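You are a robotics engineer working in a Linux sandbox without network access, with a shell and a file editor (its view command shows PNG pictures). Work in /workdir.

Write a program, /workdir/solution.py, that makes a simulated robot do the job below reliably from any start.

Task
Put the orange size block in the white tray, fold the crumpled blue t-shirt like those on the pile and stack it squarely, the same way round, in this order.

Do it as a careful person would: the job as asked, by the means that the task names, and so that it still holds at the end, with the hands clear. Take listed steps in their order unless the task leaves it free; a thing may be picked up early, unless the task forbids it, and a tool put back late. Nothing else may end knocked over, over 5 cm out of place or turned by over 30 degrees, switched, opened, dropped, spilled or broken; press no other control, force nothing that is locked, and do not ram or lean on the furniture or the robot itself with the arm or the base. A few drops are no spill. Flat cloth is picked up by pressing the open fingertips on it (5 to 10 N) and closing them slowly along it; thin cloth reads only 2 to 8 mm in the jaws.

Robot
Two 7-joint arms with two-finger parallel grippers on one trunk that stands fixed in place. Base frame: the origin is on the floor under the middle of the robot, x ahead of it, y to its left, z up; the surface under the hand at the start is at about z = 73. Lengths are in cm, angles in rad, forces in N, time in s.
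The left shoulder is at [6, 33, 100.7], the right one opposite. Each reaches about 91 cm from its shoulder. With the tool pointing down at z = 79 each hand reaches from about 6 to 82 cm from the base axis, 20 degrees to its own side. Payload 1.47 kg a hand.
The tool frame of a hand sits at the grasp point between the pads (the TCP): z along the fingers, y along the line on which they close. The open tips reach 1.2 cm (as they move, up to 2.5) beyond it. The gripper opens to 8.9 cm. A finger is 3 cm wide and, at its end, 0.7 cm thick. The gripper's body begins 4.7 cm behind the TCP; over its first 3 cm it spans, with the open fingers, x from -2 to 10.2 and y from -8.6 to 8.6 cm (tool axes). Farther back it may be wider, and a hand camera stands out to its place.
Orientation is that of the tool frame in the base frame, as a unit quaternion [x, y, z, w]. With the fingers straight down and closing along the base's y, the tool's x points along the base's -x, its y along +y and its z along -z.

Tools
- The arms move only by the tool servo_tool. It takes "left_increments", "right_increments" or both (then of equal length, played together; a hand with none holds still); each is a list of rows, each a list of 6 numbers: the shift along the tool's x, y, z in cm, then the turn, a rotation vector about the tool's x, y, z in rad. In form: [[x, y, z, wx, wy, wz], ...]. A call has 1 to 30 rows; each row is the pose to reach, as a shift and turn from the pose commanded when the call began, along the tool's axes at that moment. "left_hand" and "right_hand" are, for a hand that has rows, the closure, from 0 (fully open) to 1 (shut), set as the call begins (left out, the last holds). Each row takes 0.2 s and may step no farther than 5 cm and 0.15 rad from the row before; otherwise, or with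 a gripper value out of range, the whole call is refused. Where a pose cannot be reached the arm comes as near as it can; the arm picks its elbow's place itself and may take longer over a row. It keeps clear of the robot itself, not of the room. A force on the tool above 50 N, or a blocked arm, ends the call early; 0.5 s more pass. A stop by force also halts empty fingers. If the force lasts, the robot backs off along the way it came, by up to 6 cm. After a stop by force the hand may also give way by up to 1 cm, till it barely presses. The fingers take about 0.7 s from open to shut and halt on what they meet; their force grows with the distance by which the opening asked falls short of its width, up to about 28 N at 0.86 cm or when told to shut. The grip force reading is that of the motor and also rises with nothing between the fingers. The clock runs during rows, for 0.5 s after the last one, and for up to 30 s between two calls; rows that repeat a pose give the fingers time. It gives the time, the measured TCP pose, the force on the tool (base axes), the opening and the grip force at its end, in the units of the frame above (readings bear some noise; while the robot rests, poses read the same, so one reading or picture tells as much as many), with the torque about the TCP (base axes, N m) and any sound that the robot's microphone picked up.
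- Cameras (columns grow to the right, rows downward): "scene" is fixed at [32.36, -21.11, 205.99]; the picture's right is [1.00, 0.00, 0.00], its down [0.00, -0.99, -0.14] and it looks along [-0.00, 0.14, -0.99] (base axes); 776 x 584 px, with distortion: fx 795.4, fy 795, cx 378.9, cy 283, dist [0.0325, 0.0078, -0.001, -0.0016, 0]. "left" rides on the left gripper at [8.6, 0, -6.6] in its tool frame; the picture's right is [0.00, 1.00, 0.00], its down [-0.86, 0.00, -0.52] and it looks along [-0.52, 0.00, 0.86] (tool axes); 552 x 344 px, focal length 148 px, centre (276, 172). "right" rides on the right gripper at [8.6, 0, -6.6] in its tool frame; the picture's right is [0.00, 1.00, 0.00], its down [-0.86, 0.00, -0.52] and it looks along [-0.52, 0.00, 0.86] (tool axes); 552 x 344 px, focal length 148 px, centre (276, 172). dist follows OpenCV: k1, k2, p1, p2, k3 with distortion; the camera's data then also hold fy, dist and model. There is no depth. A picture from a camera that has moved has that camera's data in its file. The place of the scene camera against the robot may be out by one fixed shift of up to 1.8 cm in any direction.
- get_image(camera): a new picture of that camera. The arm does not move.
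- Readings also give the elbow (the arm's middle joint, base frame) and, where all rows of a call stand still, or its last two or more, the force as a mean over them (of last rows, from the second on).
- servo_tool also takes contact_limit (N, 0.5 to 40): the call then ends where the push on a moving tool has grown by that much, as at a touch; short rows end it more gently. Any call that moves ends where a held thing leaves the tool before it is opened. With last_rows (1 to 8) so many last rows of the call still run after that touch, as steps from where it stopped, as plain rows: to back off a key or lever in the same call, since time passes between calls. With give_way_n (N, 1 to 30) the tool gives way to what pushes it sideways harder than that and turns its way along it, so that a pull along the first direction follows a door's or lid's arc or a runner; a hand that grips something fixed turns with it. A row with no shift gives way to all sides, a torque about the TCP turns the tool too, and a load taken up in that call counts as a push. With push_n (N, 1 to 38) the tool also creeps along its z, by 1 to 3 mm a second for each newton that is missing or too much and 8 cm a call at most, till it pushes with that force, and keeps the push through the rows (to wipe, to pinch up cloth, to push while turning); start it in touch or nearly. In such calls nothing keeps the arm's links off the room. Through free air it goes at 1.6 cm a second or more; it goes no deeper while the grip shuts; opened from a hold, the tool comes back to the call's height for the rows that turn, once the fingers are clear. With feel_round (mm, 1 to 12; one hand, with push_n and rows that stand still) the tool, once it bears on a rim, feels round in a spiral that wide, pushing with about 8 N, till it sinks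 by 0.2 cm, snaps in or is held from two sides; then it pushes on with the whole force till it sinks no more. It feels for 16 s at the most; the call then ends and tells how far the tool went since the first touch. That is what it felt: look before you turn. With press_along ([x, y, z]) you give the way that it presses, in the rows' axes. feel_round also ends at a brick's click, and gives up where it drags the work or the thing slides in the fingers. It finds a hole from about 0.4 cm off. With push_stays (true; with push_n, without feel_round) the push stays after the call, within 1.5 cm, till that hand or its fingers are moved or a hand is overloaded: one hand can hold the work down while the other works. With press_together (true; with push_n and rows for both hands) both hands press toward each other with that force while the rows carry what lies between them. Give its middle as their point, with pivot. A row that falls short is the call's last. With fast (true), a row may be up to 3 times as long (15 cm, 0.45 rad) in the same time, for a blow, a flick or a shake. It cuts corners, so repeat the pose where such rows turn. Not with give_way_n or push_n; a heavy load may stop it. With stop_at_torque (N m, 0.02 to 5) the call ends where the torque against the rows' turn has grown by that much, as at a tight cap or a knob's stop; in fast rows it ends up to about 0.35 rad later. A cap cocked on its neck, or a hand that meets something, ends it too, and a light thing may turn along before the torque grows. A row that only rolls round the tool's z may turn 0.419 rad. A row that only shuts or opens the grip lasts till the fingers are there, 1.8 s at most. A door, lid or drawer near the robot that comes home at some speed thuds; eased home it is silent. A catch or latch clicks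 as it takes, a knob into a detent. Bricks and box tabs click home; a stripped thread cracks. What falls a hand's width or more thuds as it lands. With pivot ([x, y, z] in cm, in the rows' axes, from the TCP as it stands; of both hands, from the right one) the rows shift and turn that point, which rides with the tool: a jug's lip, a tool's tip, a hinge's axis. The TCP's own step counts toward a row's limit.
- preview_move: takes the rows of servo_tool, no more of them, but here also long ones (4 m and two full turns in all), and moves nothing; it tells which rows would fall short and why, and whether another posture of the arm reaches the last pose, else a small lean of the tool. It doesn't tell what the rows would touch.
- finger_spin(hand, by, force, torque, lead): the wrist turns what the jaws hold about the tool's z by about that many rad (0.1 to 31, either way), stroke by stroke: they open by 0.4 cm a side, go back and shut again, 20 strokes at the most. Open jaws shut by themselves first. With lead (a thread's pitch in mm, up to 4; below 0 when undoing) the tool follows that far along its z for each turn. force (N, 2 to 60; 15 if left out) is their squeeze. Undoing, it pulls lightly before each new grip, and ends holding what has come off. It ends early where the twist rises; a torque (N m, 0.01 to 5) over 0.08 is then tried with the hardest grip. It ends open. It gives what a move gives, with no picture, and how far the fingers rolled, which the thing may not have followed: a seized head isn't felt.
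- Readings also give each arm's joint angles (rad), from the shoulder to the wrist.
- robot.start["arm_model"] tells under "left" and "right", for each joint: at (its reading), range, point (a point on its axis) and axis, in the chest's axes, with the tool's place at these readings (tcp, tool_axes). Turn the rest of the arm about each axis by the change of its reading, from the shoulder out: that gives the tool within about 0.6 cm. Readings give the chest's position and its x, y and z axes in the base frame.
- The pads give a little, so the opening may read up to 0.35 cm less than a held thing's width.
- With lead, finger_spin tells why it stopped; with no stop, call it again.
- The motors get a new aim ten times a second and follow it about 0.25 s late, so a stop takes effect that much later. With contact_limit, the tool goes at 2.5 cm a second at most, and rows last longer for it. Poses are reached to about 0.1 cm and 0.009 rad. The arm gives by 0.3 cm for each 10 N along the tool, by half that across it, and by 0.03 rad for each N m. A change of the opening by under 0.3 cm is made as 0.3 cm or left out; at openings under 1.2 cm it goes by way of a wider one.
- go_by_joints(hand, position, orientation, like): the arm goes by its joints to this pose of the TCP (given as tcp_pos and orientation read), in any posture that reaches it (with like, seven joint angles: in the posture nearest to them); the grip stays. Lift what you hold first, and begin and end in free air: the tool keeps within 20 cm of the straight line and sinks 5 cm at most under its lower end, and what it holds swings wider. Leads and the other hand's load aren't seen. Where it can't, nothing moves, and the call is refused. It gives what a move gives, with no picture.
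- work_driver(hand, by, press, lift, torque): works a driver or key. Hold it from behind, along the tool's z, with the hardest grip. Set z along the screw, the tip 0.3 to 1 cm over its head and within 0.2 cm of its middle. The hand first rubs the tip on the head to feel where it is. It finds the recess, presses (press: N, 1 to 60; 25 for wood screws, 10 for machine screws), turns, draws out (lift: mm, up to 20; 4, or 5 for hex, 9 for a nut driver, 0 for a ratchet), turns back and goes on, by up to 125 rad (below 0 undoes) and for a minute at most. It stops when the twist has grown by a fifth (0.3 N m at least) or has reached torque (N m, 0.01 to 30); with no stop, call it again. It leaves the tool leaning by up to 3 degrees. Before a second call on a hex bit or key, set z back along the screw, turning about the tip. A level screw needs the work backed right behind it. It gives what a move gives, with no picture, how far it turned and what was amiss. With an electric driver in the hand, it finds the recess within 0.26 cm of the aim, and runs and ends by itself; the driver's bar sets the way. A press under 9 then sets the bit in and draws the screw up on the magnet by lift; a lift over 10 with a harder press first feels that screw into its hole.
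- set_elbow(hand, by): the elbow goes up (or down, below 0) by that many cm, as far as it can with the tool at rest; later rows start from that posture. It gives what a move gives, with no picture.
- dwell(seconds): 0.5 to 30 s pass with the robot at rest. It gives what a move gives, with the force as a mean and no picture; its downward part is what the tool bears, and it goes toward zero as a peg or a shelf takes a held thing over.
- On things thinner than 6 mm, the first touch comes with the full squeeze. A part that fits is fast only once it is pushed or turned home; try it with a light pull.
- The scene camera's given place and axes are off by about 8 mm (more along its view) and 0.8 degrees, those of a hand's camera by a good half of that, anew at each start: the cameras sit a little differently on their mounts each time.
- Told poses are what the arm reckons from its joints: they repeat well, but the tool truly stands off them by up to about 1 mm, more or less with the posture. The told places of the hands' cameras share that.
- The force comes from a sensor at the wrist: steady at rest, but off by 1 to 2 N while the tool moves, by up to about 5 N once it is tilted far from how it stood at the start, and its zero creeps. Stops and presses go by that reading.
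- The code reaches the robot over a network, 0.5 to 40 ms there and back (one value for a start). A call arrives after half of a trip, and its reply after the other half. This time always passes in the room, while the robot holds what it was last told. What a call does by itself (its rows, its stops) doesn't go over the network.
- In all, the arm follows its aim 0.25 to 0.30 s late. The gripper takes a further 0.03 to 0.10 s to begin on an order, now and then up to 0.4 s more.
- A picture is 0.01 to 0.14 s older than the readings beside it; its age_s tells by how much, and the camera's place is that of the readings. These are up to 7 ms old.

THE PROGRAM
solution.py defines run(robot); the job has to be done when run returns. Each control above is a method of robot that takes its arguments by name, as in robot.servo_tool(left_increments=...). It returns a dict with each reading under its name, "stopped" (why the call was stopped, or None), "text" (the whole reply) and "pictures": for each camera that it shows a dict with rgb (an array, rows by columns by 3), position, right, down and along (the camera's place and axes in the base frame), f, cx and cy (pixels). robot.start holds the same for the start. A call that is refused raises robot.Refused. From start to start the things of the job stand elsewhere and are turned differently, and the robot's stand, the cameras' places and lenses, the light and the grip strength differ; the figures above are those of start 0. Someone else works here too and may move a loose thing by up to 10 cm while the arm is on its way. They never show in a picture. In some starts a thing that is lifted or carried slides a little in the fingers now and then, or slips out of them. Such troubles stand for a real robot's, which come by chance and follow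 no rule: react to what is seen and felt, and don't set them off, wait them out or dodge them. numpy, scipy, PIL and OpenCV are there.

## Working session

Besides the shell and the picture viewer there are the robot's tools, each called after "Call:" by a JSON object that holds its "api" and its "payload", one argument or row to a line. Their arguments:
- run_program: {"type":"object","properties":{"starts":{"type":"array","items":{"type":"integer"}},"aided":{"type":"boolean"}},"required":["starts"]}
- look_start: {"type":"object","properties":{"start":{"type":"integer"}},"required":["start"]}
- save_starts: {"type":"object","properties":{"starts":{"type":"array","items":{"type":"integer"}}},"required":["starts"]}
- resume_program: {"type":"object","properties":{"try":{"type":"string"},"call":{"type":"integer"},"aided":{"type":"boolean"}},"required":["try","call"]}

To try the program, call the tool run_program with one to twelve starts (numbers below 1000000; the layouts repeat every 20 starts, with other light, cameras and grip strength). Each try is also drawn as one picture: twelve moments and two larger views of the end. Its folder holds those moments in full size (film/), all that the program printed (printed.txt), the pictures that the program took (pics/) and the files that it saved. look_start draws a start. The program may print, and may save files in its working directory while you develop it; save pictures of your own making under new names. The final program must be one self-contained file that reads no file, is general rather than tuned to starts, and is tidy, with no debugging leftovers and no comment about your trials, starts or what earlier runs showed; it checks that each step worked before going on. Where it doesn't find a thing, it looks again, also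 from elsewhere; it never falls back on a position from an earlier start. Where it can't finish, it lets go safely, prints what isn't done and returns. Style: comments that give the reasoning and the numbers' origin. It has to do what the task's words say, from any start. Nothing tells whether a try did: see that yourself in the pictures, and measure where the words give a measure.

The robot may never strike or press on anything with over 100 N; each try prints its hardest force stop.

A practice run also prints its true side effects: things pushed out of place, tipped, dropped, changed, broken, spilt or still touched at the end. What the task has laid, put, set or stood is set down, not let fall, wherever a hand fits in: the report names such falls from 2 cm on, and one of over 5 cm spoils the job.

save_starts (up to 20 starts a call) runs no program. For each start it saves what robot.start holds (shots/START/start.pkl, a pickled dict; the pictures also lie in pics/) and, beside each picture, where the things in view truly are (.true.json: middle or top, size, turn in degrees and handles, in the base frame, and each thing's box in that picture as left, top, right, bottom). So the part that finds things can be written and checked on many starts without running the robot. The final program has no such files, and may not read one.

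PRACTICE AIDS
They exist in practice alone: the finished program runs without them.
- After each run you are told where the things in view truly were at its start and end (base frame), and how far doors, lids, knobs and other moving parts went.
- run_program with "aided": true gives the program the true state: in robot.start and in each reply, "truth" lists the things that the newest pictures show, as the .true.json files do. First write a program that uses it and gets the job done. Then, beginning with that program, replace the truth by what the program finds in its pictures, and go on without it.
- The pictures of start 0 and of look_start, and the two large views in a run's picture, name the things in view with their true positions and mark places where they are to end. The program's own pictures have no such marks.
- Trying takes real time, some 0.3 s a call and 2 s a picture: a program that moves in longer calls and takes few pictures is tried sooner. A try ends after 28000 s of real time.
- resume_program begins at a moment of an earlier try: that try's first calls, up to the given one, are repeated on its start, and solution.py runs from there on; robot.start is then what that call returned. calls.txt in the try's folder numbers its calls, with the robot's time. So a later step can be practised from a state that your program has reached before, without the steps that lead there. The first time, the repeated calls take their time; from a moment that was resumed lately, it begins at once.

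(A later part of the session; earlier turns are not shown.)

```bash
cd /workdir; python3 -c "
import json,pickle
for i in range(20):
    for t in json.load(open(f'shots/{i}/pics/000_right.true.json'))['things']:
        if t['name']=='blue t-shirt': print(i,t['own_corners'],t['neck'])
d={}
for i in range(20):
  for c in ['scene','left','right']:
    for t in json.load(open(f'shots/{i}/pics/000_{c}.true.json'))['things']:
        if 'blue' not in t['name'] and 'orange' not in t['name']: t.pop('box',0); d[json.dumps(t)]=i
for k,v in d.items(): print(v,k)
"
python3 -c "
import cv2,numpy as np
a=cv2.imread('shots/4/pics/000_scene.png')[230:430,440:640]
b=cv2.imread('shots/1/pics/000_scene.png')[110:310,280:480]
c=cv2.imread('shots/4/pics/000_scene.png')[260:460,130:330]
d=cv2.imread('shots/3/pics/000_scene.png')[110:310,110:310]
f=lambda x:cv2.resize(x,None,fx=3.5,fy=3.5,interpolation=cv2.INTER_CUBIC)
cv2.imwrite('dev/a.png',np.vstack([np.hstack([f(a),f(b)]),np.hstack([f(c),f(d)])]))
"
```

```text
0 [[47.1, -38.5, 73.1], [45.2, -33.6, 73.2], [46.8, -22.9, 73.1], [53.5, -38.0, 73.1]] [48.3, -30.7, 77.3]
1 [[48.5, -27.1, 73.1], [50.4, -32.0, 73.2], [48.7, -42.7, 73.1], [42.1, -27.6, 73.1]] [47.3, -34.9, 77.3]
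2 [[47.1, -38.5, 73.1], [45.2, -33.6, 73.2], [46.9, -22.9, 73.1], [53.5, -38.0, 73.1]] [48.3, -30.7, 77.3]
3 [[56.2, -32.3, 73.2], [48.5, -34.2, 73.1], [42.9, -23.9, 73.1], [53.4, -41.1, 73.1]] [38.7, -31.0, 73.2]
4 [[48.5, -27.1, 73.1], [50.4, -32.0, 73.2], [48.7, -42.7, 73.1], [42.1, -27.6, 73.1]] [47.3, -34.9, 77.3]
5 [[47.1, -38.5, 73.1], [45.2, -33.6, 73.2], [46.8, -22.9, 73.1], [53.5, -38.0, 73.1]] [48.3, -30.7, 77.3]
6 [[56.2, -32.3, 73.2], [48.5, -34.2, 73.1], [42.9, -23.9, 73.1], [53.4, -41.1, 73.1]] [38.7, -31.0, 73.2]
7 [[48.5, -27.1, 73.1], [50.4, -32.0, 73.2], [48.7, -42.7, 73.1], [42.1, -27.6, 73.1]] [47.3, -34.9, 77.3]
8 [[47.1, -38.5, 73.1], [45.2, -33.6, 73.2], [46.9, -22.9, 73.1], [53.5, -38.0, 73.1]] [48.3, -30.7, 77.3]
9 [[56.2, -32.3, 73.2], [48.5, -34.2, 73.1], [42.9, -23.9, 73.1], [53.4, -41.1, 73.1]] [38.7, -31.0, 73.2]
10 [[48.5, -27.1, 73.1], [50.4, -32.0, 73.2], [48.7, -42.7, 73.1], [42.1, -27.6, 73.1]] [47.3, -34.9, 77.3]
11 [[47.1, -38.5, 73.1], [45.2, -33.6, 73.2], [46.8, -22.9, 73.1], [53.5, -38.0, 73.1]] [48.3, -30.7, 77.3]
12 [[39.4, -33.4, 73.2], [47.1, -31.5, 73.1], [52.7, -41.7, 73.1], [42.2, -24.5, 73.1]] [56.9, -34.7, 73.2]
13 [[39.4, -33.4, 73.2], [47.1, -31.5, 73.1], [52.7, -41.7, 73.1], [42.2, -24.5, 73.1]] [56.9, -34.7, 73.2]
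14 [[47.1, -38.5, 73.1], [45.2, -33.6, 73.2], [46.8, -22.9, 73.1], [53.5, -38.0, 73.1]] [48.3, -30.7, 77.3]
15 [[47.1, -38.5, 73.1], [45.2, -33.6, 73.2], [46.8, -22.9, 73.1], [53.5, -38.0, 73.1]] [48.3, -30.7, 77.3]
16 [[39.4, -33.4, 73.2], [47.1, -31.5, 73.1], [52.7, -41.7, 73.1], [42.2, -24.5, 73.1]] [56.9, -34.7, 73.2]
17 [[47.1, -38.5, 73.1], [45.2, -33.6, 73.2], [46.8, -22.9, 73.1], [53.5, -38.0, 73.1]] [48.3, -30.7, 77.3]
18 [[48.5, -27.1, 73.1], [50.4, -32.0, 73.2], [48.7, -42.7, 73.1], [42.1, -27.6, 73.1]] [47.3, -34.9, 77.3]
19 [[56.2, -32.3, 73.2], [48.5, -34.2, 73.1], [42.9, -23.9, 73.1], [53.4, -41.1, 73.1]] [38.7, -31.0, 73.2]
19 {"name": "team tee tray", "top": [60.3, 10.2, 73.4], "size": [19.4, 9.4], "yaw": -90.0}
19 {"name": "white tray", "centre": [60.3, 10.2, 74.1], "size": [20.0, 10.0, 2.2], "yaw": -90.0, "tilt": 0, "foot_top_z": [73.0, 75.2]}
2 {"name": "green shorts", "centre": [81.9, -21.3, 76.5], "corners": [[90.0, -32.9, 73.3], [86.4, -10.3, 73.1], [72.0, -15.5, 77.9], [77.1, -33.2, 75.4]], "top_z": 85.1, "own_corners": [[77.1, -20.0, 73.1], [77.7, -31.8, 73.1], [88.7, -32.9, 73.5], [90.9, -18.1, 73.2]], "lies_open": 0.17, "neck": [84.1, -28.7, 73.1]}
5 {"name": "notepad", "centre": [42.3, -72.8, 77.1], "size": [5.0, 8.5, 1.8], "yaw": -95.0, "tilt": 0, "foot_top_z": [76.2, 78.0]}
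5 {"name": "folded green shorts", "centre": [42.5, -77.4, 75.4], "size": [31.7, 27.8, 1.6], "yaw": -89.0, "tilt": 0, "foot_top_z": [74.6, 76.2]}
5 {"name": "folded green shorts", "centre": [40.7, -78.9, 73.8], "size": [31.7, 27.8, 1.6], "yaw": -91.0, "tilt": 0, "foot_top_z": [72.7, 74.8]}
```

View /workdir/dev/a.png

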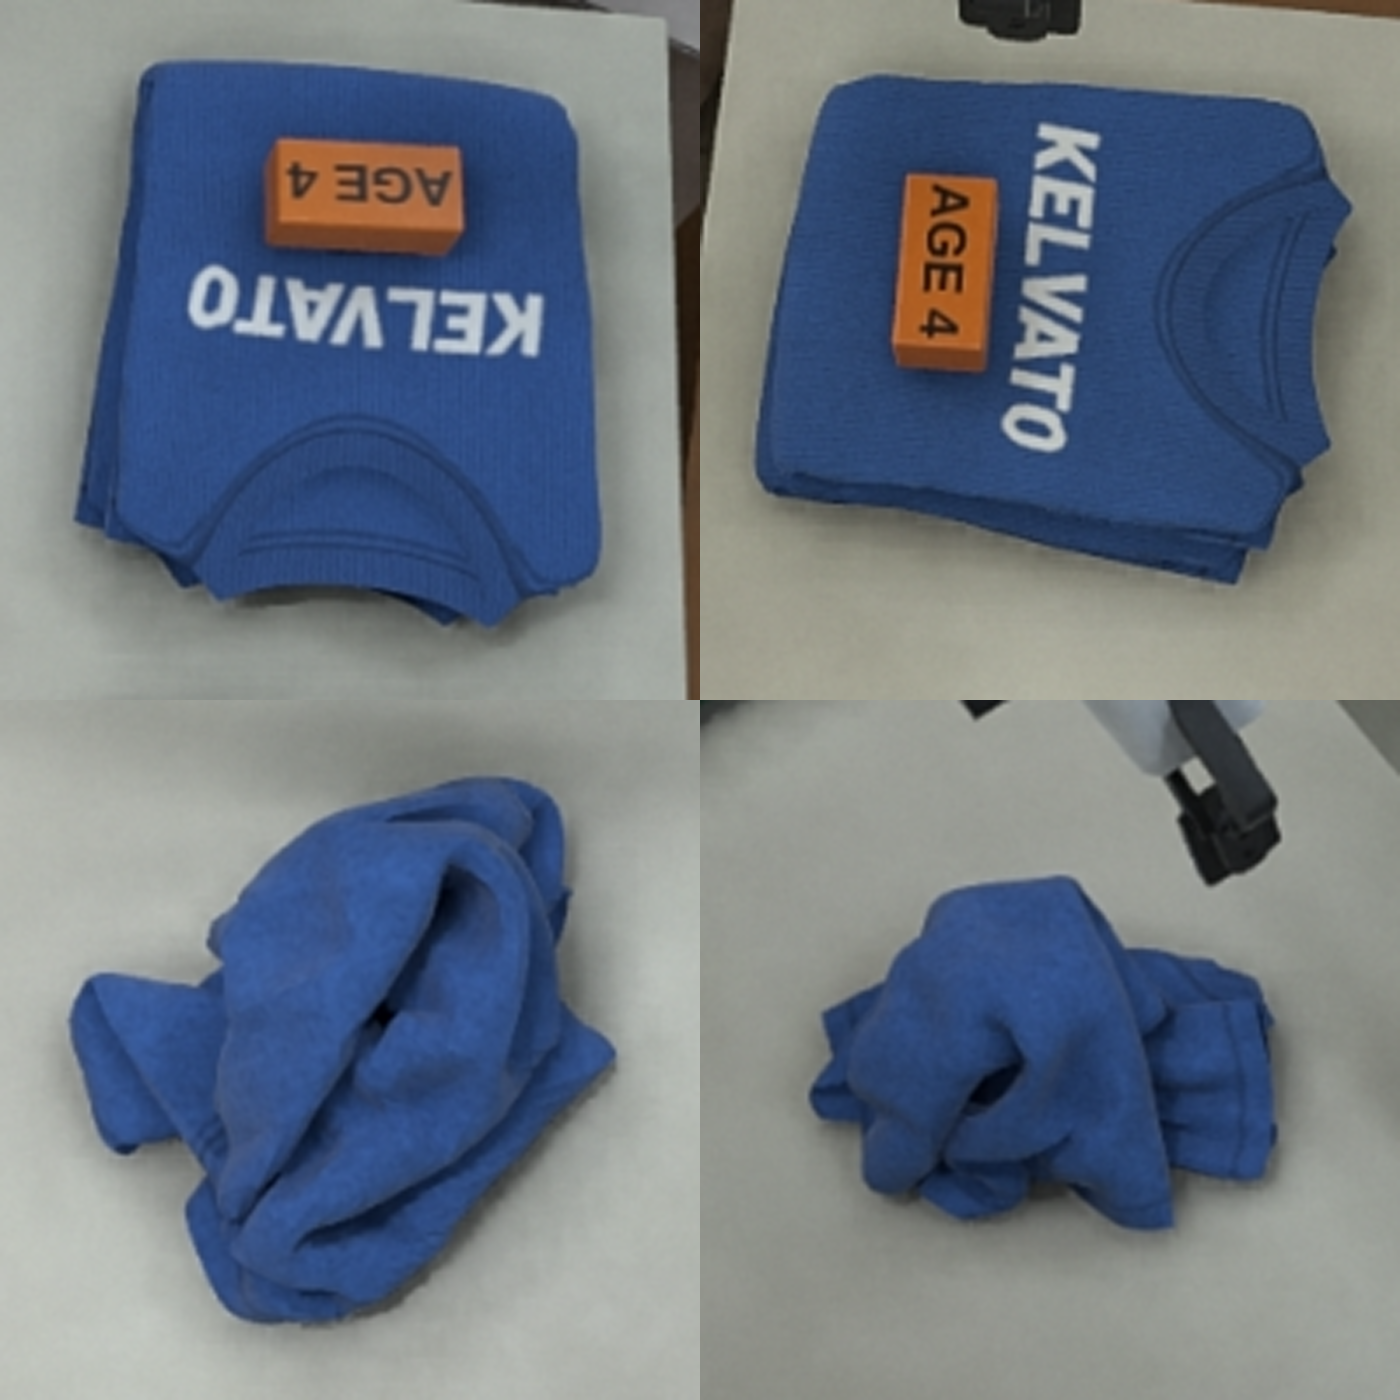

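```bash
mkdir -p /workdir/dev && cd /workdir/dev && cat > lib0.py <<'EOF'
import time, pickle, os
import numpy as np, cv2
from scipy.spatial.transform import Rotation as Rot, Slerp

DOWN = np.diag([-1., 1., -1.])
def rz(a): return Rot.from_euler('z', a, degrees=True).as_matrix()
def down(yaw=0., lean=0., toward=0.):
    """fingers down, turned by yaw about the vertical, then leaned so that the fingers point toward the azimuth"""
    t = np.radians(toward)
    ax = np.array([np.sin(t), -np.cos(t), 0.])
    return Rot.from_rotvec(ax * np.radians(lean)).as_matrix() @ rz(yaw) @ DOWN

class Bot:
    def __init__(s, robot):
        s.r = robot; s.last = robot.start; s.n = 0; s.t0 = time.time()
    def pos(s, h): return np.array(s.last[h + '_tcp_pos'], float)
    def rot(s, h): return Rot.from_quat(s.last[h + '_orientation']).as_matrix()
    def call(s, **kw):
        t = time.time()
        r = s.r.servo_tool(**kw); s.last = r
        if r['stopped']: print('  STOP', r['stopped'])
        return r
    def path(s, h, ways, step, turn):
        p, R = s.pos(h), s.rot(h); out = []
        for q, Q in ways:
            q = p if q is None else np.array(q, float); Q = R if Q is None else Q
            out.append((q, Q)); p, R = q, Q
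        return out
    def move(s, left=None, right=None, step=3., turn=.12, grip=None, **kw):
        W = {h: s.path(h, w if isinstance(w, list) else [w], step, turn) for h, w in (('left', left), ('right', right)) if w is not None}
        cur = {h: (s.pos(h), s.rot(h)) for h in W}
        rows = {h: [] for h in W}
        for k in range(len(next(iter(W.values())))):
            n = 1
            for h in W:
                q, Q = W[h][k]; p, R = cur[h]
                n = max(n, int(np.ceil(np.linalg.norm(q - p) / step)), int(np.ceil(Rot.from_matrix(R.T @ Q).magnitude() / turn)))
            for h in W:
                q, Q = W[h][k]; p, R = cur[h]; w = Rot.from_matrix(R.T @ Q).as_rotvec()
                rows[h] += [(p + (q - p) * i / n, R @ Rot.from_rotvec(w * i / n).as_matrix()) for i in range(1, n + 1)]
                cur[h] = (q, Q)
        return s.play(rows, grip, **kw)
    def play(s, rows, grip=None, **kw):
        N = len(next(iter(rows.values())))
        for a in range(0, N, 30):
            args = dict(kw)
            for h in rows:
                p, R = s.pos(h), s.rot(h)
                args[h + '_increments'] = [[*map(float, R.T @ (q - p)), *map(float, Rot.from_matrix(R.T @ Q).as_rotvec())] for q, Q in rows[h][a:a + 30]]
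                if grip and h in grip and a == 0: args[h + '_hand'] = float(grip[h])
            r = s.call(**args)
            if r['stopped']: break
        for h in rows:
            e = np.linalg.norm(s.pos(h) - rows[h][-1][0])
            if e > .5 and 'contact_limit' not in kw and 'push_n' not in kw: print('  short', h, round(e, 1), s.pos(h), rows[h][-1][0])
        return r
    def grip(s, n=1, **g):
        kw = {k: g.pop(k) for k in list(g) if k not in ('left', 'right')}
        for h in g: kw[h + '_increments'] = [[0.] * 6] * n; kw[h + '_hand'] = float(g[h])
        return s.call(**kw)
    def pic(s, cam):
        r = s.r.get_image(camera=cam)
        s.truth = r.get('truth')
        return r['pictures'][cam]
    def say(s, tag):
        L = s.last
        print(f"[{tag}] t={L['time_s']} real={time.time()-s.t0:.0f}", *[f"{h[0]}: p={L[h+'_tcp_pos']} F={L[h+'_force']} gap={L[h+'_finger_gap']} gf={L[h+'_finger_force']}" for h in ('left', 'right')])
    def shirt(s):
        for t in s.truth or []:
            if t['name'] == 'blue t-shirt': return t
EOF
cat > e1.py <<'EOF'
def run(robot):
    b = Bot(robot)
    print(os.getcwd(), os.listdir('.'), dir(robot))
    r = b.move(left=([35, 35, 110], down()), right=([30, -62, 110], down()), step=4.5)
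    print(r['text']); print(r.keys(), r['pictures'].keys())
    b.say('clear'); b.pic('scene'); print(b.shirt())
    c = np.array(b.shirt()['centre'])
    b.move(right=([c[0], c[1], 92], down()), step=4.5); b.say('above')
    r = b.move(right=([c[0], c[1], 78], down()), step=2); b.say('in')
    b.pic('right')
    b.grip(right=1, n=5); b.say('grip')
    b.move(right=([45, -25, 130], down()), step=3); b.say('lift')
    b.pic('scene'); print(b.shirt()); b.pic('right')
    b.move(left=([45, 20, 100], down(-90, 55, -90)), step=4); b.say('look')
    b.pic('left'); print(b.shirt())
    print(b.last['text'])
EOF
cat lib0.py e1.py > ../solution.py
```

```text
(no output)
```

Call:
{"api": "run_program", "payload": {
  "starts": [0],
  "aided": true
}}

```text
start 0: the program ran to its end; ended at 19 s after 11 calls; force stops 0; side effects: team tee is still touched; picture: runs/002_start0/film.png
truly, at the start (base frame, cm): orange size block middle [35.3, 10.0, 78.6], turned -87.0 degrees; team tee tray top [60.3, 10.2, 73.4], turned -90.0 degrees; blue t-shirt middle [48.0, -34.2, 76.2], its own corners (two of the hem, then the upper outer ends) [[47.1, -38.5, 73.1], [45.2, -33.6, 73.2], [46.8, -22.9, 73.1], [53.5, -38.0, 73.1]], the middle of its top edge [48.3, -30.7, 77.3], 20% lying open; folded blue t-shirt middle [39.9, 10.4, 76.1], turned -90.0 degrees; folded blue t-shirt middle [39.8, 9.5, 74.0], turned -93.0 degrees; white tray middle [60.3, 10.2, 74.1], turned -90.0 degrees
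truly, at the end (base frame, cm): orange size block middle [35.3, 10.0, 78.6], turned -87.0 degrees; team tee tray top [60.3, 10.2, 73.4], turned -90.0 degrees; blue t-shirt middle [44.9, -25.0, 123.5], its own corners (two of the hem, then the upper outer ends) [[40.4, -26.3, 110.0], [41.4, -24.3, 114.5], [46.5, -18.4, 118.6], [53.8, -26.2, 113.5]], the middle of its top edge [45.3, -23.4, 126.6], 15% lying open; folded blue t-shirt middle [39.9, 10.4, 76.1], turned -90.0 degrees; folded blue t-shirt middle [39.8, 9.5, 74.0], turned -93.0 degrees; white tray middle [60.3, 10.2, 74.1], turned -90.0 degrees
 [45.2, -33.6, 73.2], [46.8, -22.9, 73.1], [53.5, -38.0, 73.1]], 'lies_open': 0.2, 'neck': [48.3, -30.7, 77.3]}
[above] t=6.5 real=7 l: p=[34.95, 35.0, 109.97] F=[0.1, 0.1, 0.0] gap=8.88 gf=0.0 r: p=[47.96, -34.22, 91.89] F=[0.0, -0.1, 0.0] gap=8.88 gf=0.1
[in] t=8.5 real=15 l: p=[34.94, 35.0, 109.97] F=[0.0, 0.0, 0.0] gap=8.88 gf=0.2 r: p=[47.92, -34.16, 77.97] F=[0.1, -0.4, 0.8] gap=8.88 gf=0.1
[grip] t=11.9 real=56 l: p=[34.94, 35.01, 109.97] F=[0.1, 0.1, 0.0] gap=8.88 gf=0.1 r: p=[47.9, -34.28, 78.0] F=[0.0, 0.2, 1.1] gap=1.13 gf=27.8
[lift] t=16.1 real=93 l: p=[34.94, 34.99, 109.97] F=[0.1, 0.1, 0.0] gap=8.88 gf=0.1 r: p=[45.08, -24.94, 130.05] F=[0.5, -0.3, -0.3] gap=1.08 gf=27.9
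{'name': 'blue t-shirt', 'centre': [44.9, -25.0, 123.5], 'corners': [[54.0, -29.2, 114.4], [53.4, -21.1, 119.2], [33.7, -19.5, 120.7], [33.8, -26.7, 115.5]], 'top_z': 133.5, 'own_corners': [[40.5, -26.5, 110.1], [41.4, -24.5, 114.6], [46.5, -18.4, 118.6], [53.8, -26.5, 113.7]], 'lies_open': 0.15, 'neck': [45.3, -23.4, 126.7]}
  short left 6.6 [ 41.83  24.73 103.3 ] [ 45.  20. 100.]
[look] t=19.0 real=119 l: p=[41.83, 24.73, 103.3] F=[-0.1, 0.1, 0.1] gap=8.88 gf=0.0 r: p=[45.15, -24.94, 129.99] F=[0.1, -0.3, -0.4] gap=1.08 gf=27.6
{'name': 'blue t-shirt', 'centre': [44.9, -25.0, 123.5], 'corners': [[54.0, -29.0, 114.2], [53.5, -21.0, 119.2], [34.2, -19.5, 120.4], [33.9, -26.8, 115.5]], 'top_z': 133.4, 'own_corners': [[40.3, -26.3, 110.0], [41.4, -24.3, 114.5], [46.5, -18.4, 118.6], [53.8, -26.2, 113.5]], 'lies_open': 0.15, 'neck': [45.3, -23.4, 126.6]}
time_s: 19.0
left_tcp_pos: [41.83, 24.73, 103.3]
left_orientation: [0.457, 0.824, -0.237, 0.239]
left_force: [-0.1, 0.1, 0.1]
left_ft_torque: [-0.01, -0.02, 0.0]
left_finger_gap: 8.88
left_finger_force: 0.0
left_joint angles: [1.81, -2.019, -0.819, 2.405, -1.141, 1.728, -3.061]
left_elbow: [16.4, 59.18, 91.21]
left hand out of reach, approached as far as the arm can: row 11 (row 11: joint 2, 7 at its end (1 is at the shoulder); short by 1.1 cm and 0.105 rad)
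right_tcp_pos: [45.15, -24.94, 129.99]
right_orientation: [0.0, 1.0, -0.001, 0.0]
right_force: [0.1, -0.3, -0.4]
right_ft_torque: [0.02, 0.01, -0.02]
right_finger_gap: 1.08
right_finger_force: 27.6
right_joint angles: [2.398, -0.475, -1.358, 0.841, -0.642, 2.299, -2.538]
right_elbow: [18.6, -37.61, 127.3]
left joints allow a turn about the tool's z of: [0.0, -6.283]
chest position: [0.01, -0.01, 100.69]
chest axes: [[1.0, -0.0002, 0.0], [0.0002, 1.0, 0.0], [0.0, 0.0, 1.0]]
```

```bash
cd /workdir; ls; ls -R tries | head -50
```

```text
dev
pics
runs
shots
solution.py
start0ls: cannot access 'tries': No such file or directory
```

```bash
cd /workdir; ls -R runs | head -70; cat runs/002_start0/printed.txt | head -60; cat runs/002_start0/calls.txt
```

```text
runs:
002_start0

runs/002_start0:
calls.txt
film
film.png
pics
printed.txt
solution.py

runs/002_start0/film:
00_0s.png
01_0s.png
02_3s.png
03_3s.png
04_8s.png
05_8s.png
06_16s.png
07_16s.png
08_16s.png
09_16s.png
10_19s.png
11_19s.png

runs/002_start0/pics:
000_left.json
000_left.png
000_right.json
000_right.png
000_scene.json
000_scene.png
002_scene.json
002_scene.png
006_right.json
006_right.png
010_scene.json
010_scene.png
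011_right.json
011_right.png
013_left.json
013_left.png
/workdir/runs/002_start0 ['.link', 'solution.py', 'printed.txt', 'pics'] ['Refused', '__class__', '__delattr__', '__dict__', '__dir__', '__doc__', '__eq__', '__firstlineno__', '__format__', '__ge__', '__getattr__', '__getattribute__', '__getstate__', '__gt__', '__hash__', '__init__', '__init_subclass__', '__le__', '__lt__', '__module__', '__ne__', '__new__', '__reduce__', '__reduce_ex__', '__repr__', '__setattr__', '__sizeof__', '__static_attributes__', '__str__', '__subclasshook__', '__weakref__', '_answer', '_n', 'start']
time_s: 3.2
left_tcp_pos: [34.94, 35.0, 109.98]
left_orientation: [0.001, 1.0, 0.0, 0.0]
left_force: [-0.1, 0.0, 0.1]
left_ft_torque: [0.0, -0.02, 0.0]
left_finger_gap: 8.88
left_finger_force: 0.0
left_joint angles: [0.524, -0.698, -0.38, 2.208, -0.241, 1.595, -2.923]
left_elbow: [-6.1, 42.21, 126.31]
right_tcp_pos: [30.06, -61.95, 110.08]
right_orientation: [0.0, 1.0, 0.0, 0.001]
right_force: [0.0, 0.1, 0.5]
right_ft_torque: [-0.01, 0.01, 0.01]
right_finger_gap: 8.88
right_finger_force: 0.2
right_joint angles: [1.045, -1.286, -0.808, 1.881, -0.974, 2.147, -3.06]
right_elbow: [-4.3, -58.31, 112.4]
left joints allow a turn about the tool's z of: [1.396, -6.283]
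right joints allow a turn about the tool's z of: [6.283, -0.175]
chest position: [-0.0, 0.0, 100.69]
chest axes: [[1.0, 0.0, 0.0], [0.0, 1.0, 0.0], [0.0, 0.0, 1.0]]
dict_keys(['stopped', 'text', 'time_s', 'left_tcp_pos', 'left_orientation', 'left_force', 'left_ft_torque', 'left_finger_gap', 'left_finger_force', 'left_joint angles', 'left_elbow', 'right_tcp_pos', 'right_orientation', 'right_force', 'right_ft_torque', 'right_finger_gap', 'right_finger_force', 'right_joint angles', 'right_elbow', "left joints allow a turn about the tool's z of", "right joints allow a turn about the tool's z of", 'chest position', 'chest axes', 'truth', 'pictures']) dict_keys([])
[clear] t=3.2 real=3 l: p=[34.94, 35.0, 109.98] F=[-0.1, 0.0, 0.1] gap=8.88 gf=0.0 r: p=[30.06, -61.95, 110.08] F=[0.0, 0.1, 0.5] gap=8.88 gf=0.2
{'name': 'blue t-shirt', 'centre': [48.0, -34.2, 76.2], 'corners': [[58.7, -35.9, 73.4], [47.8, -22.3, 73.5], [36.6, -31.2, 73.3], [48.0, -43.5, 73.6]], 'top_z': 83.9, 'own_corners': [[47.1, -38.5, 73.1], [45.2, -33.6, 73.2], [46.8, -22.9, 73.1], [53.5, -38.0, 73.1]], 'lies_open': 0.2, 'neck': [48.3, -30.7, 77.3]}
[above] t=6.5 real=7 l: p=[34.95, 35.0, 109.97] F=[0.1, 0.1, 0.0] gap=8.88 gf=0.0 r: p=[47.96, -34.22, 91.89] F=[0.0, -0.1, 0.0] gap=8.88 gf=0.1
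[in] t=8.5 real=15 l: p=[34.94, 35.0, 109.97] F=[0.0, 0.0, 0.0] gap=8.88 gf=0.2 r: p=[47.92, -34.16, 77.97] F=[0.1, -0.4, 0.8] gap=8.88 gf=0.1
[grip] t=11.9 real=56 l: p=[34.94, 35.01, 109.97] F=[0.1, 0.1, 0.0] gap=8.88 gf=0.1 r: p=[47.9, -34.28, 78.0] F=[0.0, 0.2, 1.1] gap=1.13 gf=27.8
[lift] t=16.1 real=93 l: p=[34.94, 34.99, 109.97] F=[0.1, 0.1, 0.0] gap=8.88 gf=0.1 r: p=[45.08, -24.94, 130.05] F=[0.5, -0.3, -0.3] gap=1.08 gf=27.9
{'name': 'blue t-shirt', 'centre': [44.9, -25.0, 123.5], 'corners': [[54.0, -29.2, 114.4], [53.4, -21.1, 119.2], [33.7, -19.5, 120.7], [33.8, -26.7, 115.5]], 'top_z': 133.5, 'own_corners': [[40.5, -26.5, 110.1], [41.4, -24.5, 114.6], [46.5, -18.4, 118.6], [53.8, -26.5, 113.7]], 'lies_open': 0.15, 'neck': [45.3, -23.4, 126.7]}
  short left 6.6 [ 41.83  24.73 103.3 ] [ 45.  20. 100.]
[look] t=19.0 real=119 l: p=[41.83, 24.73, 103.3] F=[-0.1, 0.1, 0.1] gap=8.88 gf=0.0 r: p=[45.15, -24.94, 129.99] F=[0.1, -0.3, -0.4] gap=1.08 gf=27.6
{'name': 'blue t-shirt', 'centre': [44.9, -25.0, 123.5], 'corners': [[54.0, -29.0, 114.2], [53.5, -21.0, 119.2], [34.2, -19.5, 120.4], [33.9, -26.8, 115.5]], 'top_z': 133.4, 'own_corners': [[40.3, -26.3, 110.0], [41.4, -24.3, 114.5], [46.5, -18.4, 118.6], [53.8, -26.2, 113.5]], 'lies_open': 0.15, 'neck': [45.3, -23.4, 126.6]}
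time_s: 19.0
left_tcp_pos: [41.83, 24.73, 103.3]
left_orientation: [0.457, 0.824, -0.237, 0.239]
left_force: [-0.1, 0.1, 0.1]
left_ft_torque: [-0.01, -0.02, 0.0]
left_finger_gap: 8.88
left_finger_force: 0.0
left_joint angles: [1.81, -2.019, -0.819, 2.405, -1.141, 1.728, -3.061]
left_elbow: [16.4, 59.18, 91.21]
left hand out of reach, approached as far as the arm can: row 11 (row 11: joint 2, 7 at its end (1 is at the shoulder); short by 1.1 cm and 0.105 rad)
right_tcp_pos: [45.15, -24.94, 129.99]
right_orientation: [0.0, 1.0, -0.001, 0.0]
right_force: [0.1, -0.3, -0.4]
right_ft_torque: [0.02, 0.01, -0.02]
right_finger_gap: 1.08
right_finger_force: 27.6
right_joint angles: [2.398, -0.475, -1.358, 0.841, -0.642, 2.299, -2.538]
right_elbow: [18.6, -37.61, 127.3]
left joints allow a turn about the tool's z of: [0.0, -6.283]
chest position: [0.01, -0.01, 100.69]
chest axes: [[1.0, -0.0002, 0.0], [0.0002, 1.0, 0.0], [0.0, 0.0, 1.0]]
1 3.2 s servo_tool
2 3.2 s get_image
3 6.5 s servo_tool
4 8.5 s servo_tool
5 8.5 s get_image
6 11.9 s servo_tool
7 16.1 s servo_tool
8 16.1 s get_image
9 16.2 s get_image
10 19.0 s servo_tool
11 19.0 s get_image
```

View /workdir/runs/002_start0/film.png

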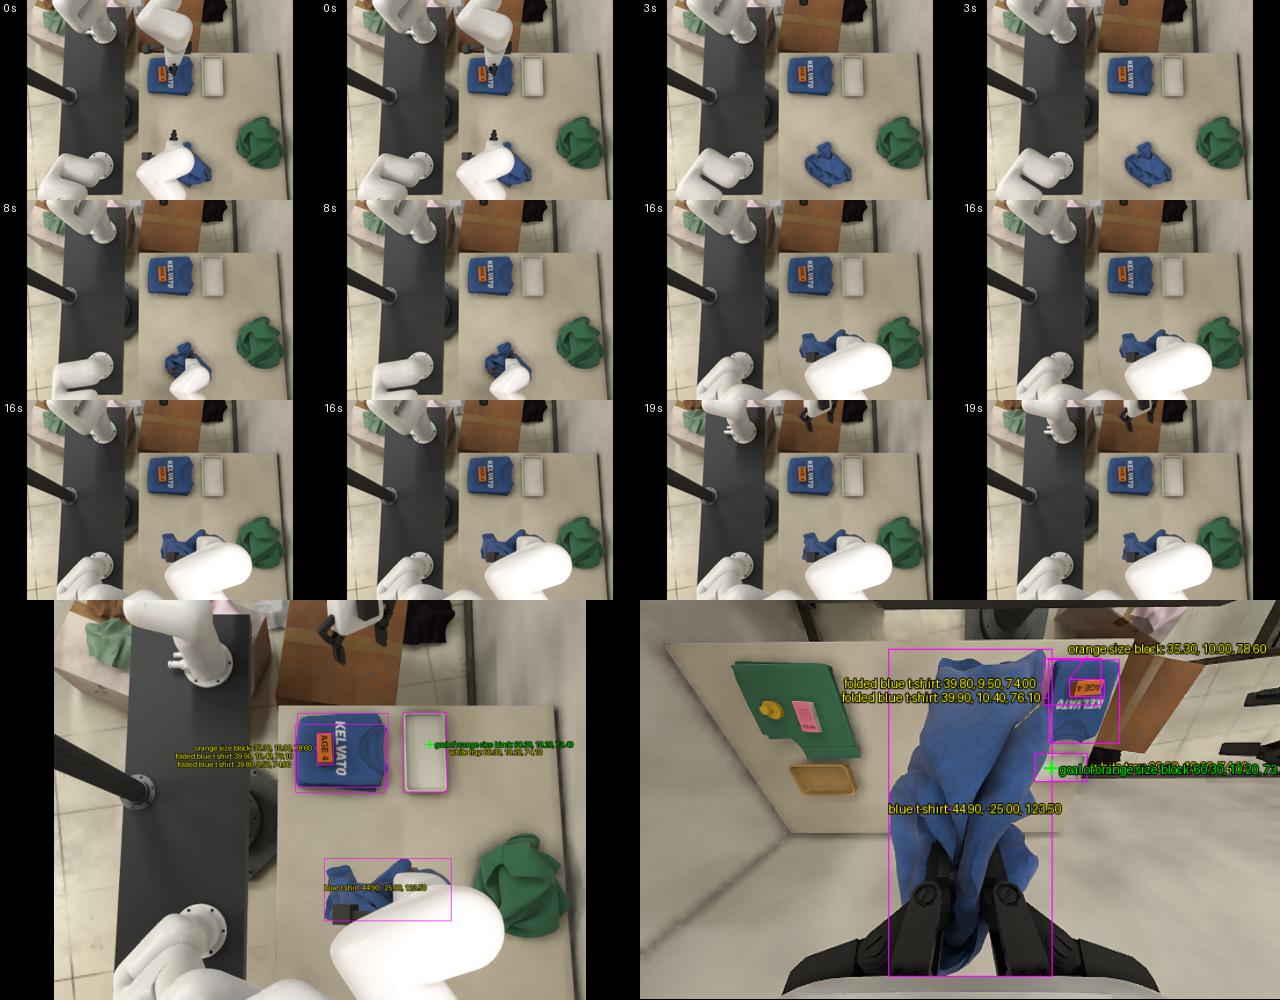

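```bash
cd /workdir/dev; which gcc g++ cc clang tcc; python3 -c "import numba" ; python3 -c "import torch"; pip list 2>/dev/null | head -40
cat > kin.py <<'EOF'
import numpy as np
from scipy.spatial.transform import Rotation as Rot
def hat(a): return np.array([[0,-a[2],a[1]],[a[2],0,-a[0]],[-a[1],a[0],0]])
class Arm:
    def __init__(s, start, h):
        m = start['arm_model'][h]; c = np.array(start['chest position'])
        s.at = np.array(m['at']); s.lo, s.hi = np.array(m['range']).T
        s.pt = np.array(m['point']) + c; s.ax = np.array(m['axis']); s.ax /= np.linalg.norm(s.ax, axis=1)[:, None]
        s.tcp = np.array(m['tcp']) + c; s.R = np.array(m['tool_axes']).T
        s.K = [hat(a) for a in s.ax]
    def fk(s, q):
        R = np.eye(3); t = np.zeros(3); P = []; A = []
        for i in range(7):
            P.append(R @ s.pt[i] + t); A.append(R @ s.ax[i])
            d = q[i] - s.at[i]; K = s.K[i]
            Q = np.eye(3) + np.sin(d) * K + (1 - np.cos(d)) * K @ K
            t = t + R @ (s.pt[i] - Q @ s.pt[i]); R = R @ Q
        return R @ s.tcp + t, R @ s.R, np.array(P), np.array(A)
    def ik(s, p, R, q0, rest=None, n=100):
        q = np.array(q0, float)
        for k in range(n):
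            x, X, P, A = s.fk(q)
            e = np.r_[(p - x) / 30, Rot.from_matrix(R @ X.T).as_rotvec()]
            J = np.vstack([np.cross(A, x - P).T / 30, A.T])
            Ji = J.T @ np.linalg.inv(J @ J.T + 1e-3 * np.eye(6))
            d = Ji @ e
            if rest is not None and k < n - 20: d += (np.eye(7) - Ji @ J) @ (0.2 * (rest - q))
            q = np.clip(q + d * min(1, .3 / max(1e-9, abs(d).max())), s.lo + .05, s.hi - .05)
        return q, np.linalg.norm(e[:3]) * 30, np.linalg.norm(e[3:])
EOF
python3 - <<'EOF'
import pickle,numpy as np,cv2
from kin import *
from lib0 import down
np.set_printoptions(precision=2,suppress=True)
s=pickle.load(open('../shots/0/start.pkl','rb'))
for h in ['left','right']:
    a=Arm(s,h)
    print(h,a.fk(np.zeros(7)))
    rest=np.array([0,0,0,1.2,0,1.2,0])
    for p,R in [([45,10,110],down(150)),([45,-20,75],down(130)),([45,-45,110],down(180)),([45,-25,130],down(180))]:
        print(p,a.ik(np.array(p),R,rest,rest))
# coverage
im=np.zeros((700,500,3),np.float32)
X,Y=np.meshgrid(np.arange(500)*.2+0,40-np.arange(700)*.2)
cov=0
for i in range(20):
    c=pickle.load(open(f'../shots/{i}/start.pkl','rb'))['pictures']['scene']
    d=np.stack([X,Y,73+0*X],-1)-c['position']
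    u=c['cx']+c['f']*(d@c['right'])/(d@c['along']); v=c['cy']+c['f']*(d@c['down'])/(d@c['along'])
    cov=cov+((u>0)&(u<776)&(v>0)&(v<584))
print('x',X[0,100:450:25])
for r in range(50,600,25): print(Y[r,0],cov[r,100:450:25])
EOF
```

```text
left (array([ -4.1 ,  33.01, 188.92]), array([[-1.,  0., -0.],
       [-0., -1.,  0.],
       [-0.,  0.,  1.]]), array([[  6.  ,  33.  , 100.69],
       [  6.  ,  33.  , 100.69],
       [  6.01,  33.  , 129.99],
       [ 11.25,  32.99, 129.99],
       [  3.5 ,  33.  , 164.24],
       [  3.5 ,  33.  , 164.24],
       [ -4.1 ,  33.  , 173.94]]), array([[ 0.,  0., -1.],
       [-0.,  1.,  0.],
       [-0.,  0., -1.],
       [-0.,  1.,  0.],
       [ 0.,  0., -1.],
       [ 0.,  1.,  0.],
       [ 0., -0., -1.]]))
[45, 10, 110] (array([ 0.25, -0.09,  0.26,  1.75,  0.02,  1.47, -0.01]), np.float64(2.2469334198890888e-14), np.float64(4.254637109938636e-16))
[45, -20, 75] (array([ 0.8 ,  0.92,  0.19,  1.31, -0.19,  0.92,  0.17]), np.float64(4.618527782440651e-14), np.float64(5.842451870940949e-16))
[45, -45, 110] (array([ 1.11,  1.12, -0.  ,  0.15,  0.  ,  1.71,  1.11]), np.float64(17.70498512678444), np.float64(0.1550154266950595))
[45, -25, 130] (array([ 0.98,  0.74,  0.1 ,  0.28, -0.09,  2.05,  1.04]), np.float64(15.985519846539463), np.float64(0.08614241633891431))
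right (array([ -4.11, -33.  , 188.92]), array([[-1.,  0., -0.],
       [-0., -1.,  0.],
       [-0.,  0.,  1.]]), array([[  6.  , -33.  , 100.69],
       [  6.  , -33.  , 100.69],
       [  6.  , -33.  , 129.99],
       [ 11.25, -33.  , 129.99],
       [  3.5 , -32.99, 164.24],
       [  3.5 , -32.99, 164.24],
       [ -4.1 , -33.  , 173.94]]), array([[ 0.,  0.,  1.],
       [-0.,  1.,  0.],
       [-0., -0.,  1.],
       [-0.,  1., -0.],
       [-0.,  0.,  1.],
       [-0.,  1., -0.],
       [-0.,  0.,  1.]]))
[45, 10, 110] (array([ 0.74,  0.42,  0.14,  1.11, -0.06,  1.62,  1.39]), np.float64(2.1316282072803006e-14), np.float64(2.4955512445697127e-16))
[45, -20, 75] (array([ 0.4 ,  0.25, -0.07,  2.47,  0.04,  0.42,  1.16]), np.float64(2.2469334198890885e-14), np.float64(6.10475242245408e-15))
[45, -45, 110] (array([-0.11, -0.24, -0.16,  1.9 , -0.04,  1.47, -0.26]), np.float64(2.009718347115232e-14), np.float64(3.496128590166707e-16))
[45, -25, 130] (array([ 0.12,  0.09,  0.09,  0.9 , -0.01,  2.15,  0.21]), np.float64(4.5496934130773415e-14), np.float64(2.940762571149123e-16))
x [20. 25. 30. 35. 40. 45. 50. 55. 60. 65. 70. 75. 80. 85.]
30.0 [20 20 20 20 20 20 20 20 17 16 14 12 12 11]
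25.0 [20 20 20 20 20 20 20 20 20 17 14 12 12 11]
20.0 [20 20 20 20 20 20 20 20 20 20 17 13 12 11]
15.0 [20 20 20 20 20 20 20 20 20 20 20 15 12 11]
10.0 [20 20 20 20 20 20 20 20 20 20 20 17 15 11]
5.0 [20 20 20 20 20 20 20 20 20 20 20 17 17 14]
0.0 [20 20 20 20 20 20 20 20 20 20 20 17 17 15]
-5.0 [20 20 20 20 20 20 20 20 20 20 20 17 17 16]
-10.0 [20 20 20 20 20 20 20 20 20 20 20 17 17 16]
-15.0 [20 20 20 20 20 20 20 20 20 20 20 17 17 16]
-20.0 [20 20 20 20 20 20 20 20 20 20 20 17 17 15]
-25.0 [20 20 20 20 20 20 20 20 20 20 20 18 15 14]
-30.0 [20 20 20 20 20 20 20 20 20 20 19 17 15 14]
-35.0 [20 20 20 20 20 20 20 20 20 18 18 17 14 12]
-40.0 [19 20 20 20 20 20 20 18 18 17 14 12 10  8]
-45.0 [17 16 17 17 16 15 14 14 13 12 12 11  9  7]
-50.0 [14 14 15 15 14 13 11 12 12 11 11 10  8  5]
-55.0 [13 13 12 11 10  9  9  9  9  9  9  7  4  2]
-60.0 [11  9  8  8  8  8  8  7  6  6  5  4  2  0]
-65.0 [7 7 7 6 6 4 4 4 4 5 4 3 2 0]
-70.0 [4 5 4 4 4 4 4 4 4 3 3 1 0 0]
-75.0 [3 3 4 4 4 4 4 4 3 3 1 1 0 0]which: no gcc in (/usr/local/sbin:/usr/local/bin:/usr/sbin:/usr/bin:/sbin:/bin)
which: no g++ in (/usr/local/sbin:/usr/local/bin:/usr/sbin:/usr/bin:/sbin:/bin)
which: no cc in (/usr/local/sbin:/usr/local/bin:/usr/sbin:/usr/bin:/sbin:/bin)
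which: no clang in (/usr/local/sbin:/usr/local/bin:/usr/sbin:/usr/bin:/sbin:/bin)
which: no tcc in (/usr/local/sbin:/usr/local/bin:/usr/sbin:/usr/bin:/sbin:/bin)
Traceback (most recent call last):
  File "<string>", line 1, in <module>
    import numba
ModuleNotFoundError: No module named 'numba'
Traceback (most recent call last):
  File "<string>", line 1, in <module>
    import torch
ModuleNotFoundError: No module named 'torch'
```

```bash
cd /workdir/dev; cat > lib1.py <<'EOF'
RES = 0.25
X0, X1, Y0, Y1 = 15., 95., -85., 30.
GX, GY = np.meshgrid(np.arange(X0, X1, RES), np.arange(Y1, Y0, -RES))
def project(c, P):
    d = P - np.array(c['position'])
    z = d @ np.array(c['along']); z = np.where(z < 1, np.nan, z)
    x, y = d @ np.array(c['right']) / z, d @ np.array(c['down']) / z
    if 'dist' in c:
        k1, k2, p1, p2, k3 = c['dist']; r2 = x * x + y * y; g = 1 + k1 * r2 + k2 * r2 ** 2 + k3 * r2 ** 3
        x, y = x * g + 2 * p1 * x * y + p2 * (r2 + 2 * x * x), y * g + p1 * (r2 + 2 * y * y) + 2 * p2 * x * y
    return c['cx'] + c['f'] * x, c['cy'] + c.get('fy', c['f']) * y
def ortho(c, z=73.3):
    u, v = project(c, np.stack([GX, GY, z + 0 * GX], -1))
    return cv2.remap(c['rgb'], np.nan_to_num(u - .5, nan=-9).astype(np.float32), np.nan_to_num(v - .5, nan=-9).astype(np.float32), cv2.INTER_CUBIC)
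def to_xy(px): px = np.asarray(px, float); return np.stack([X0 + px[..., 0] * RES, Y1 - px[..., 1] * RES], -1)
def to_px(xy): xy = np.asarray(xy, float); return np.stack([(xy[..., 0] - X0) / RES, (Y1 - xy[..., 1]) / RES], -1)
def blue(im):
    f = cv2.GaussianBlur(im.astype(np.float32), (0, 0), .7) + 6
    return (f[..., 2] > 1.45 * f[..., 0]) & (f[..., 2] > 1.15 * f[..., 1])
def outline(im, near=(48, -32)):
    m = blue(im).astype(np.uint8)
    m[(GY > -3) & (GX < 54)] = 0
    cs, _ = cv2.findContours(m, cv2.RETR_EXTERNAL, cv2.CHAIN_APPROX_NONE)
    c = max(cs, key=cv2.contourArea)
    m = np.zeros_like(m); cv2.drawContours(m, [c], -1, 1, -1)
    return to_xy(c[:, 0]), m
def save(name, im): cv2.imwrite(name + '.png', im[..., ::-1])
SH = {'left': np.array([6., 33.]), 'right': np.array([6., -33.])}
def azim(h, p): d = np.array(p[:2]) - SH[h]; return np.degrees(np.arctan2(d[1], d[0]))
def nat(h, p, lean=0., close=None):
    """natural orientation at p; close: azimuth of the closing line"""
    az = azim(h, p); yaw = 180 + az
    if close is not None: yaw += (close - 90 - yaw + 90) % 180 - 90
    return down(yaw, lean, az)
def quat(R): return [float(v) for v in Rot.from_matrix(R).as_quat()]
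def joints(b, h, p, R):
    a = Arm(b.r.start, h); rest = np.array([0, 0, 0, 1.2, 0, 1.2, 0.])
    q, e, e2 = a.ik(np.array(p, float), R, rest, rest)
    b.last = b.r.go_by_joints(hand=h, position=[float(v) for v in p], orientation=quat(R), like=[float(v) for v in q])
def inside(m, p, r=3.):
    """middle of the cloth within r of p"""
    k = (m > 0) & ((GX - p[0]) ** 2 + (GY - p[1]) ** 2 < r * r)
    return np.array([GX[k].mean(), GY[k].mean()])
EOF
cat > e2.py <<'EOF'
TABLE = 73.
def pinch(b, h, xy, close, gap, tips, tag, lean=0.):
    R = nat(h, xy, lean, close); tip = np.interp(gap, *tips)
    P = np.array([*xy, TABLE]) - R[:, 2] * tip
    b.move(**{h: [(P + [0, 0, 10], R), (P + [0, 0, 1.0], R)]}, step=4.5, turn=.14, grip={h: 1 - gap / 8.88}); b.say(tag + ' over')
    b.grip(n=4, **{h: 1 - gap / 8.88}, push_n=7); b.say(tag + ' pressed')
    b.grip(n=4, **{h: 1}, push_n=7); b.say(tag + ' shut')
def run(robot):
    b = Bot(robot)
    v = int(robot.start['pictures']['scene']['position'][0] * 100 + .5)
    gap = {3236: 4., 4273: 6., 4985: 4., 3392: 6., 6104: 3., 6876: 3.}[v]
    LOOK = [55, -33, 112]
    joints(b, 'left', [40, 25, 105], nat('left', [40, 25])); b.say('home')
    joints(b, 'right', LOOK, nat('right', LOOK)); b.say('home')
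    tips = ([0.5, 2, 3, 4, 5, 6, 7, 8.88], [2.5, 2.5, 2.45, 2.35, 2.2, 2.0, 1.8, 1.2])
    if v == 3236:
        b.move(left=([45, -10, 78], nat('left', [45, -10])), step=4.5)
        out = []
        for g in tips[0]:
            b.move(left=([45, -10, 76.5], None), grip={'left': 1 - g / 8.88}); b.grip(n=3, left=1 - g / 8.88)
            b.move(left=([45, -10, 73], None), step=.2, contact_limit=2); b.say(f'touch {g}')
        b.move(left=[([45, -10, 90], None), ([40, 25, 105], nat('left', [40, 25]))], step=4.5)
    im = ortho(b.pic('right')); save('o0', im); c, m = outline(im)
    ctr = np.array([GX[m > 0].mean(), GY[m > 0].mean()])
    tip = c[np.argmax(np.linalg.norm(c - ctr, axis=1))]; g = inside(m, tip, 3.5); d = tip - ctr
    pinch(b, 'right', g, np.degrees(np.arctan2(d[1], d[0])) + 90, gap, tips, 'A')
    b.move(right=[(b.pos('right') + [0, 0, 10], None), ([45, -22, 130], down(160, 45, -20))], step=4.5, turn=.14); b.say('A up')
    b.pic('scene'); b.pic('left'); s = b.shirt(); print(s)
    low = min(p[2] for p in s['own_corners']); hang = 130 - low
    b.move(right=[([45, -20, 73 + hang], None), ([45, -50, 73 + hang - 24], down(160, 45, -20))], left=[(None, None), ([48, -5, 105], nat('left', [48, -5]))], step=4.5, turn=.14); b.say('A laid')
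    b.pic('scene'); im = ortho(b.pic('left')); save('o1', im); print(b.shirt()); c, m = outline(im)
    tip = c[np.argmax(c[:, 1])]; g = inside(m, tip, 3.5); d = tip - inside(m, tip, 8)
    pinch(b, 'left', g, np.degrees(np.arctan2(d[1], d[0])) + 90, gap, tips, 'B')
    b.move(right=([40, -60, 105], None), left=(b.pos('left') + [0, 0, 10], None), grip={'right': 0}, step=3)
    b.move(left=([45, -22, 135], down(130, 70, -52)), step=4.5, turn=.14); b.say('B up')
    b.pic('scene'); b.pic('right'); s = b.shirt(); print(s)
    low = min(p[2] for p in s['own_corners']); hang = 135 - low
    b.move(left=[([45, -28, 73 + hang], down(130, 70, -58)), ([45, -3, 73 + hang - 22], down(135, 70, -45))], right=[(None, None), ([50, -45, 105], nat('right', [50, -45]))], step=4.5, turn=.14); b.say('B laid')
    b.pic('scene'); im = ortho(b.pic('right')); save('o2', im); print(b.shirt()); c, m = outline(im)
    tip = c[np.argmin(c[:, 1])]; g = inside(m, tip, 3.5); d = tip - inside(m, tip, 8)
    pinch(b, 'right', g, np.degrees(np.arctan2(d[1], d[0])) + 90, gap, tips, 'C')
    span = hang - 6
    b.move(right=[(b.pos('right') + [0, 0, 10], None), ([55, -30 - span / 2, 112], down(160, 30, -20))], left=[(None, None), ([55, -30 + span / 2, 112], down(140, 50, -40))], step=4.5, turn=.14); b.say('C up')
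    b.pic('scene'); print(b.shirt())
    b.move(right=[([62, -30 - span / 2, 100], None), ([32, -30 - span / 2, 77], down(150, 0))], left=[([62, -30 + span / 2, 100], None), ([32, -30 + span / 2, 77], down(130, 0))], step=4.5, turn=.14); b.say('C laid')
    b.grip(left=.4, right=.4)
    b.move(right=[(b.pos('right') + [0, 0, 15], None), (LOOK, nat('right', LOOK))], left=[(b.pos('left') + [0, 0, 15], None), ([40, 25, 105], nat('left', [40, 25]))], step=4.5, turn=.14); b.say('end')
    b.pic('scene'); im = ortho(b.pic('right')); save('o3', im); print(b.shirt())
EOF
cat lib0.py kin.py lib1.py e2.py > ../solution.py
```

```text
(no output)
```

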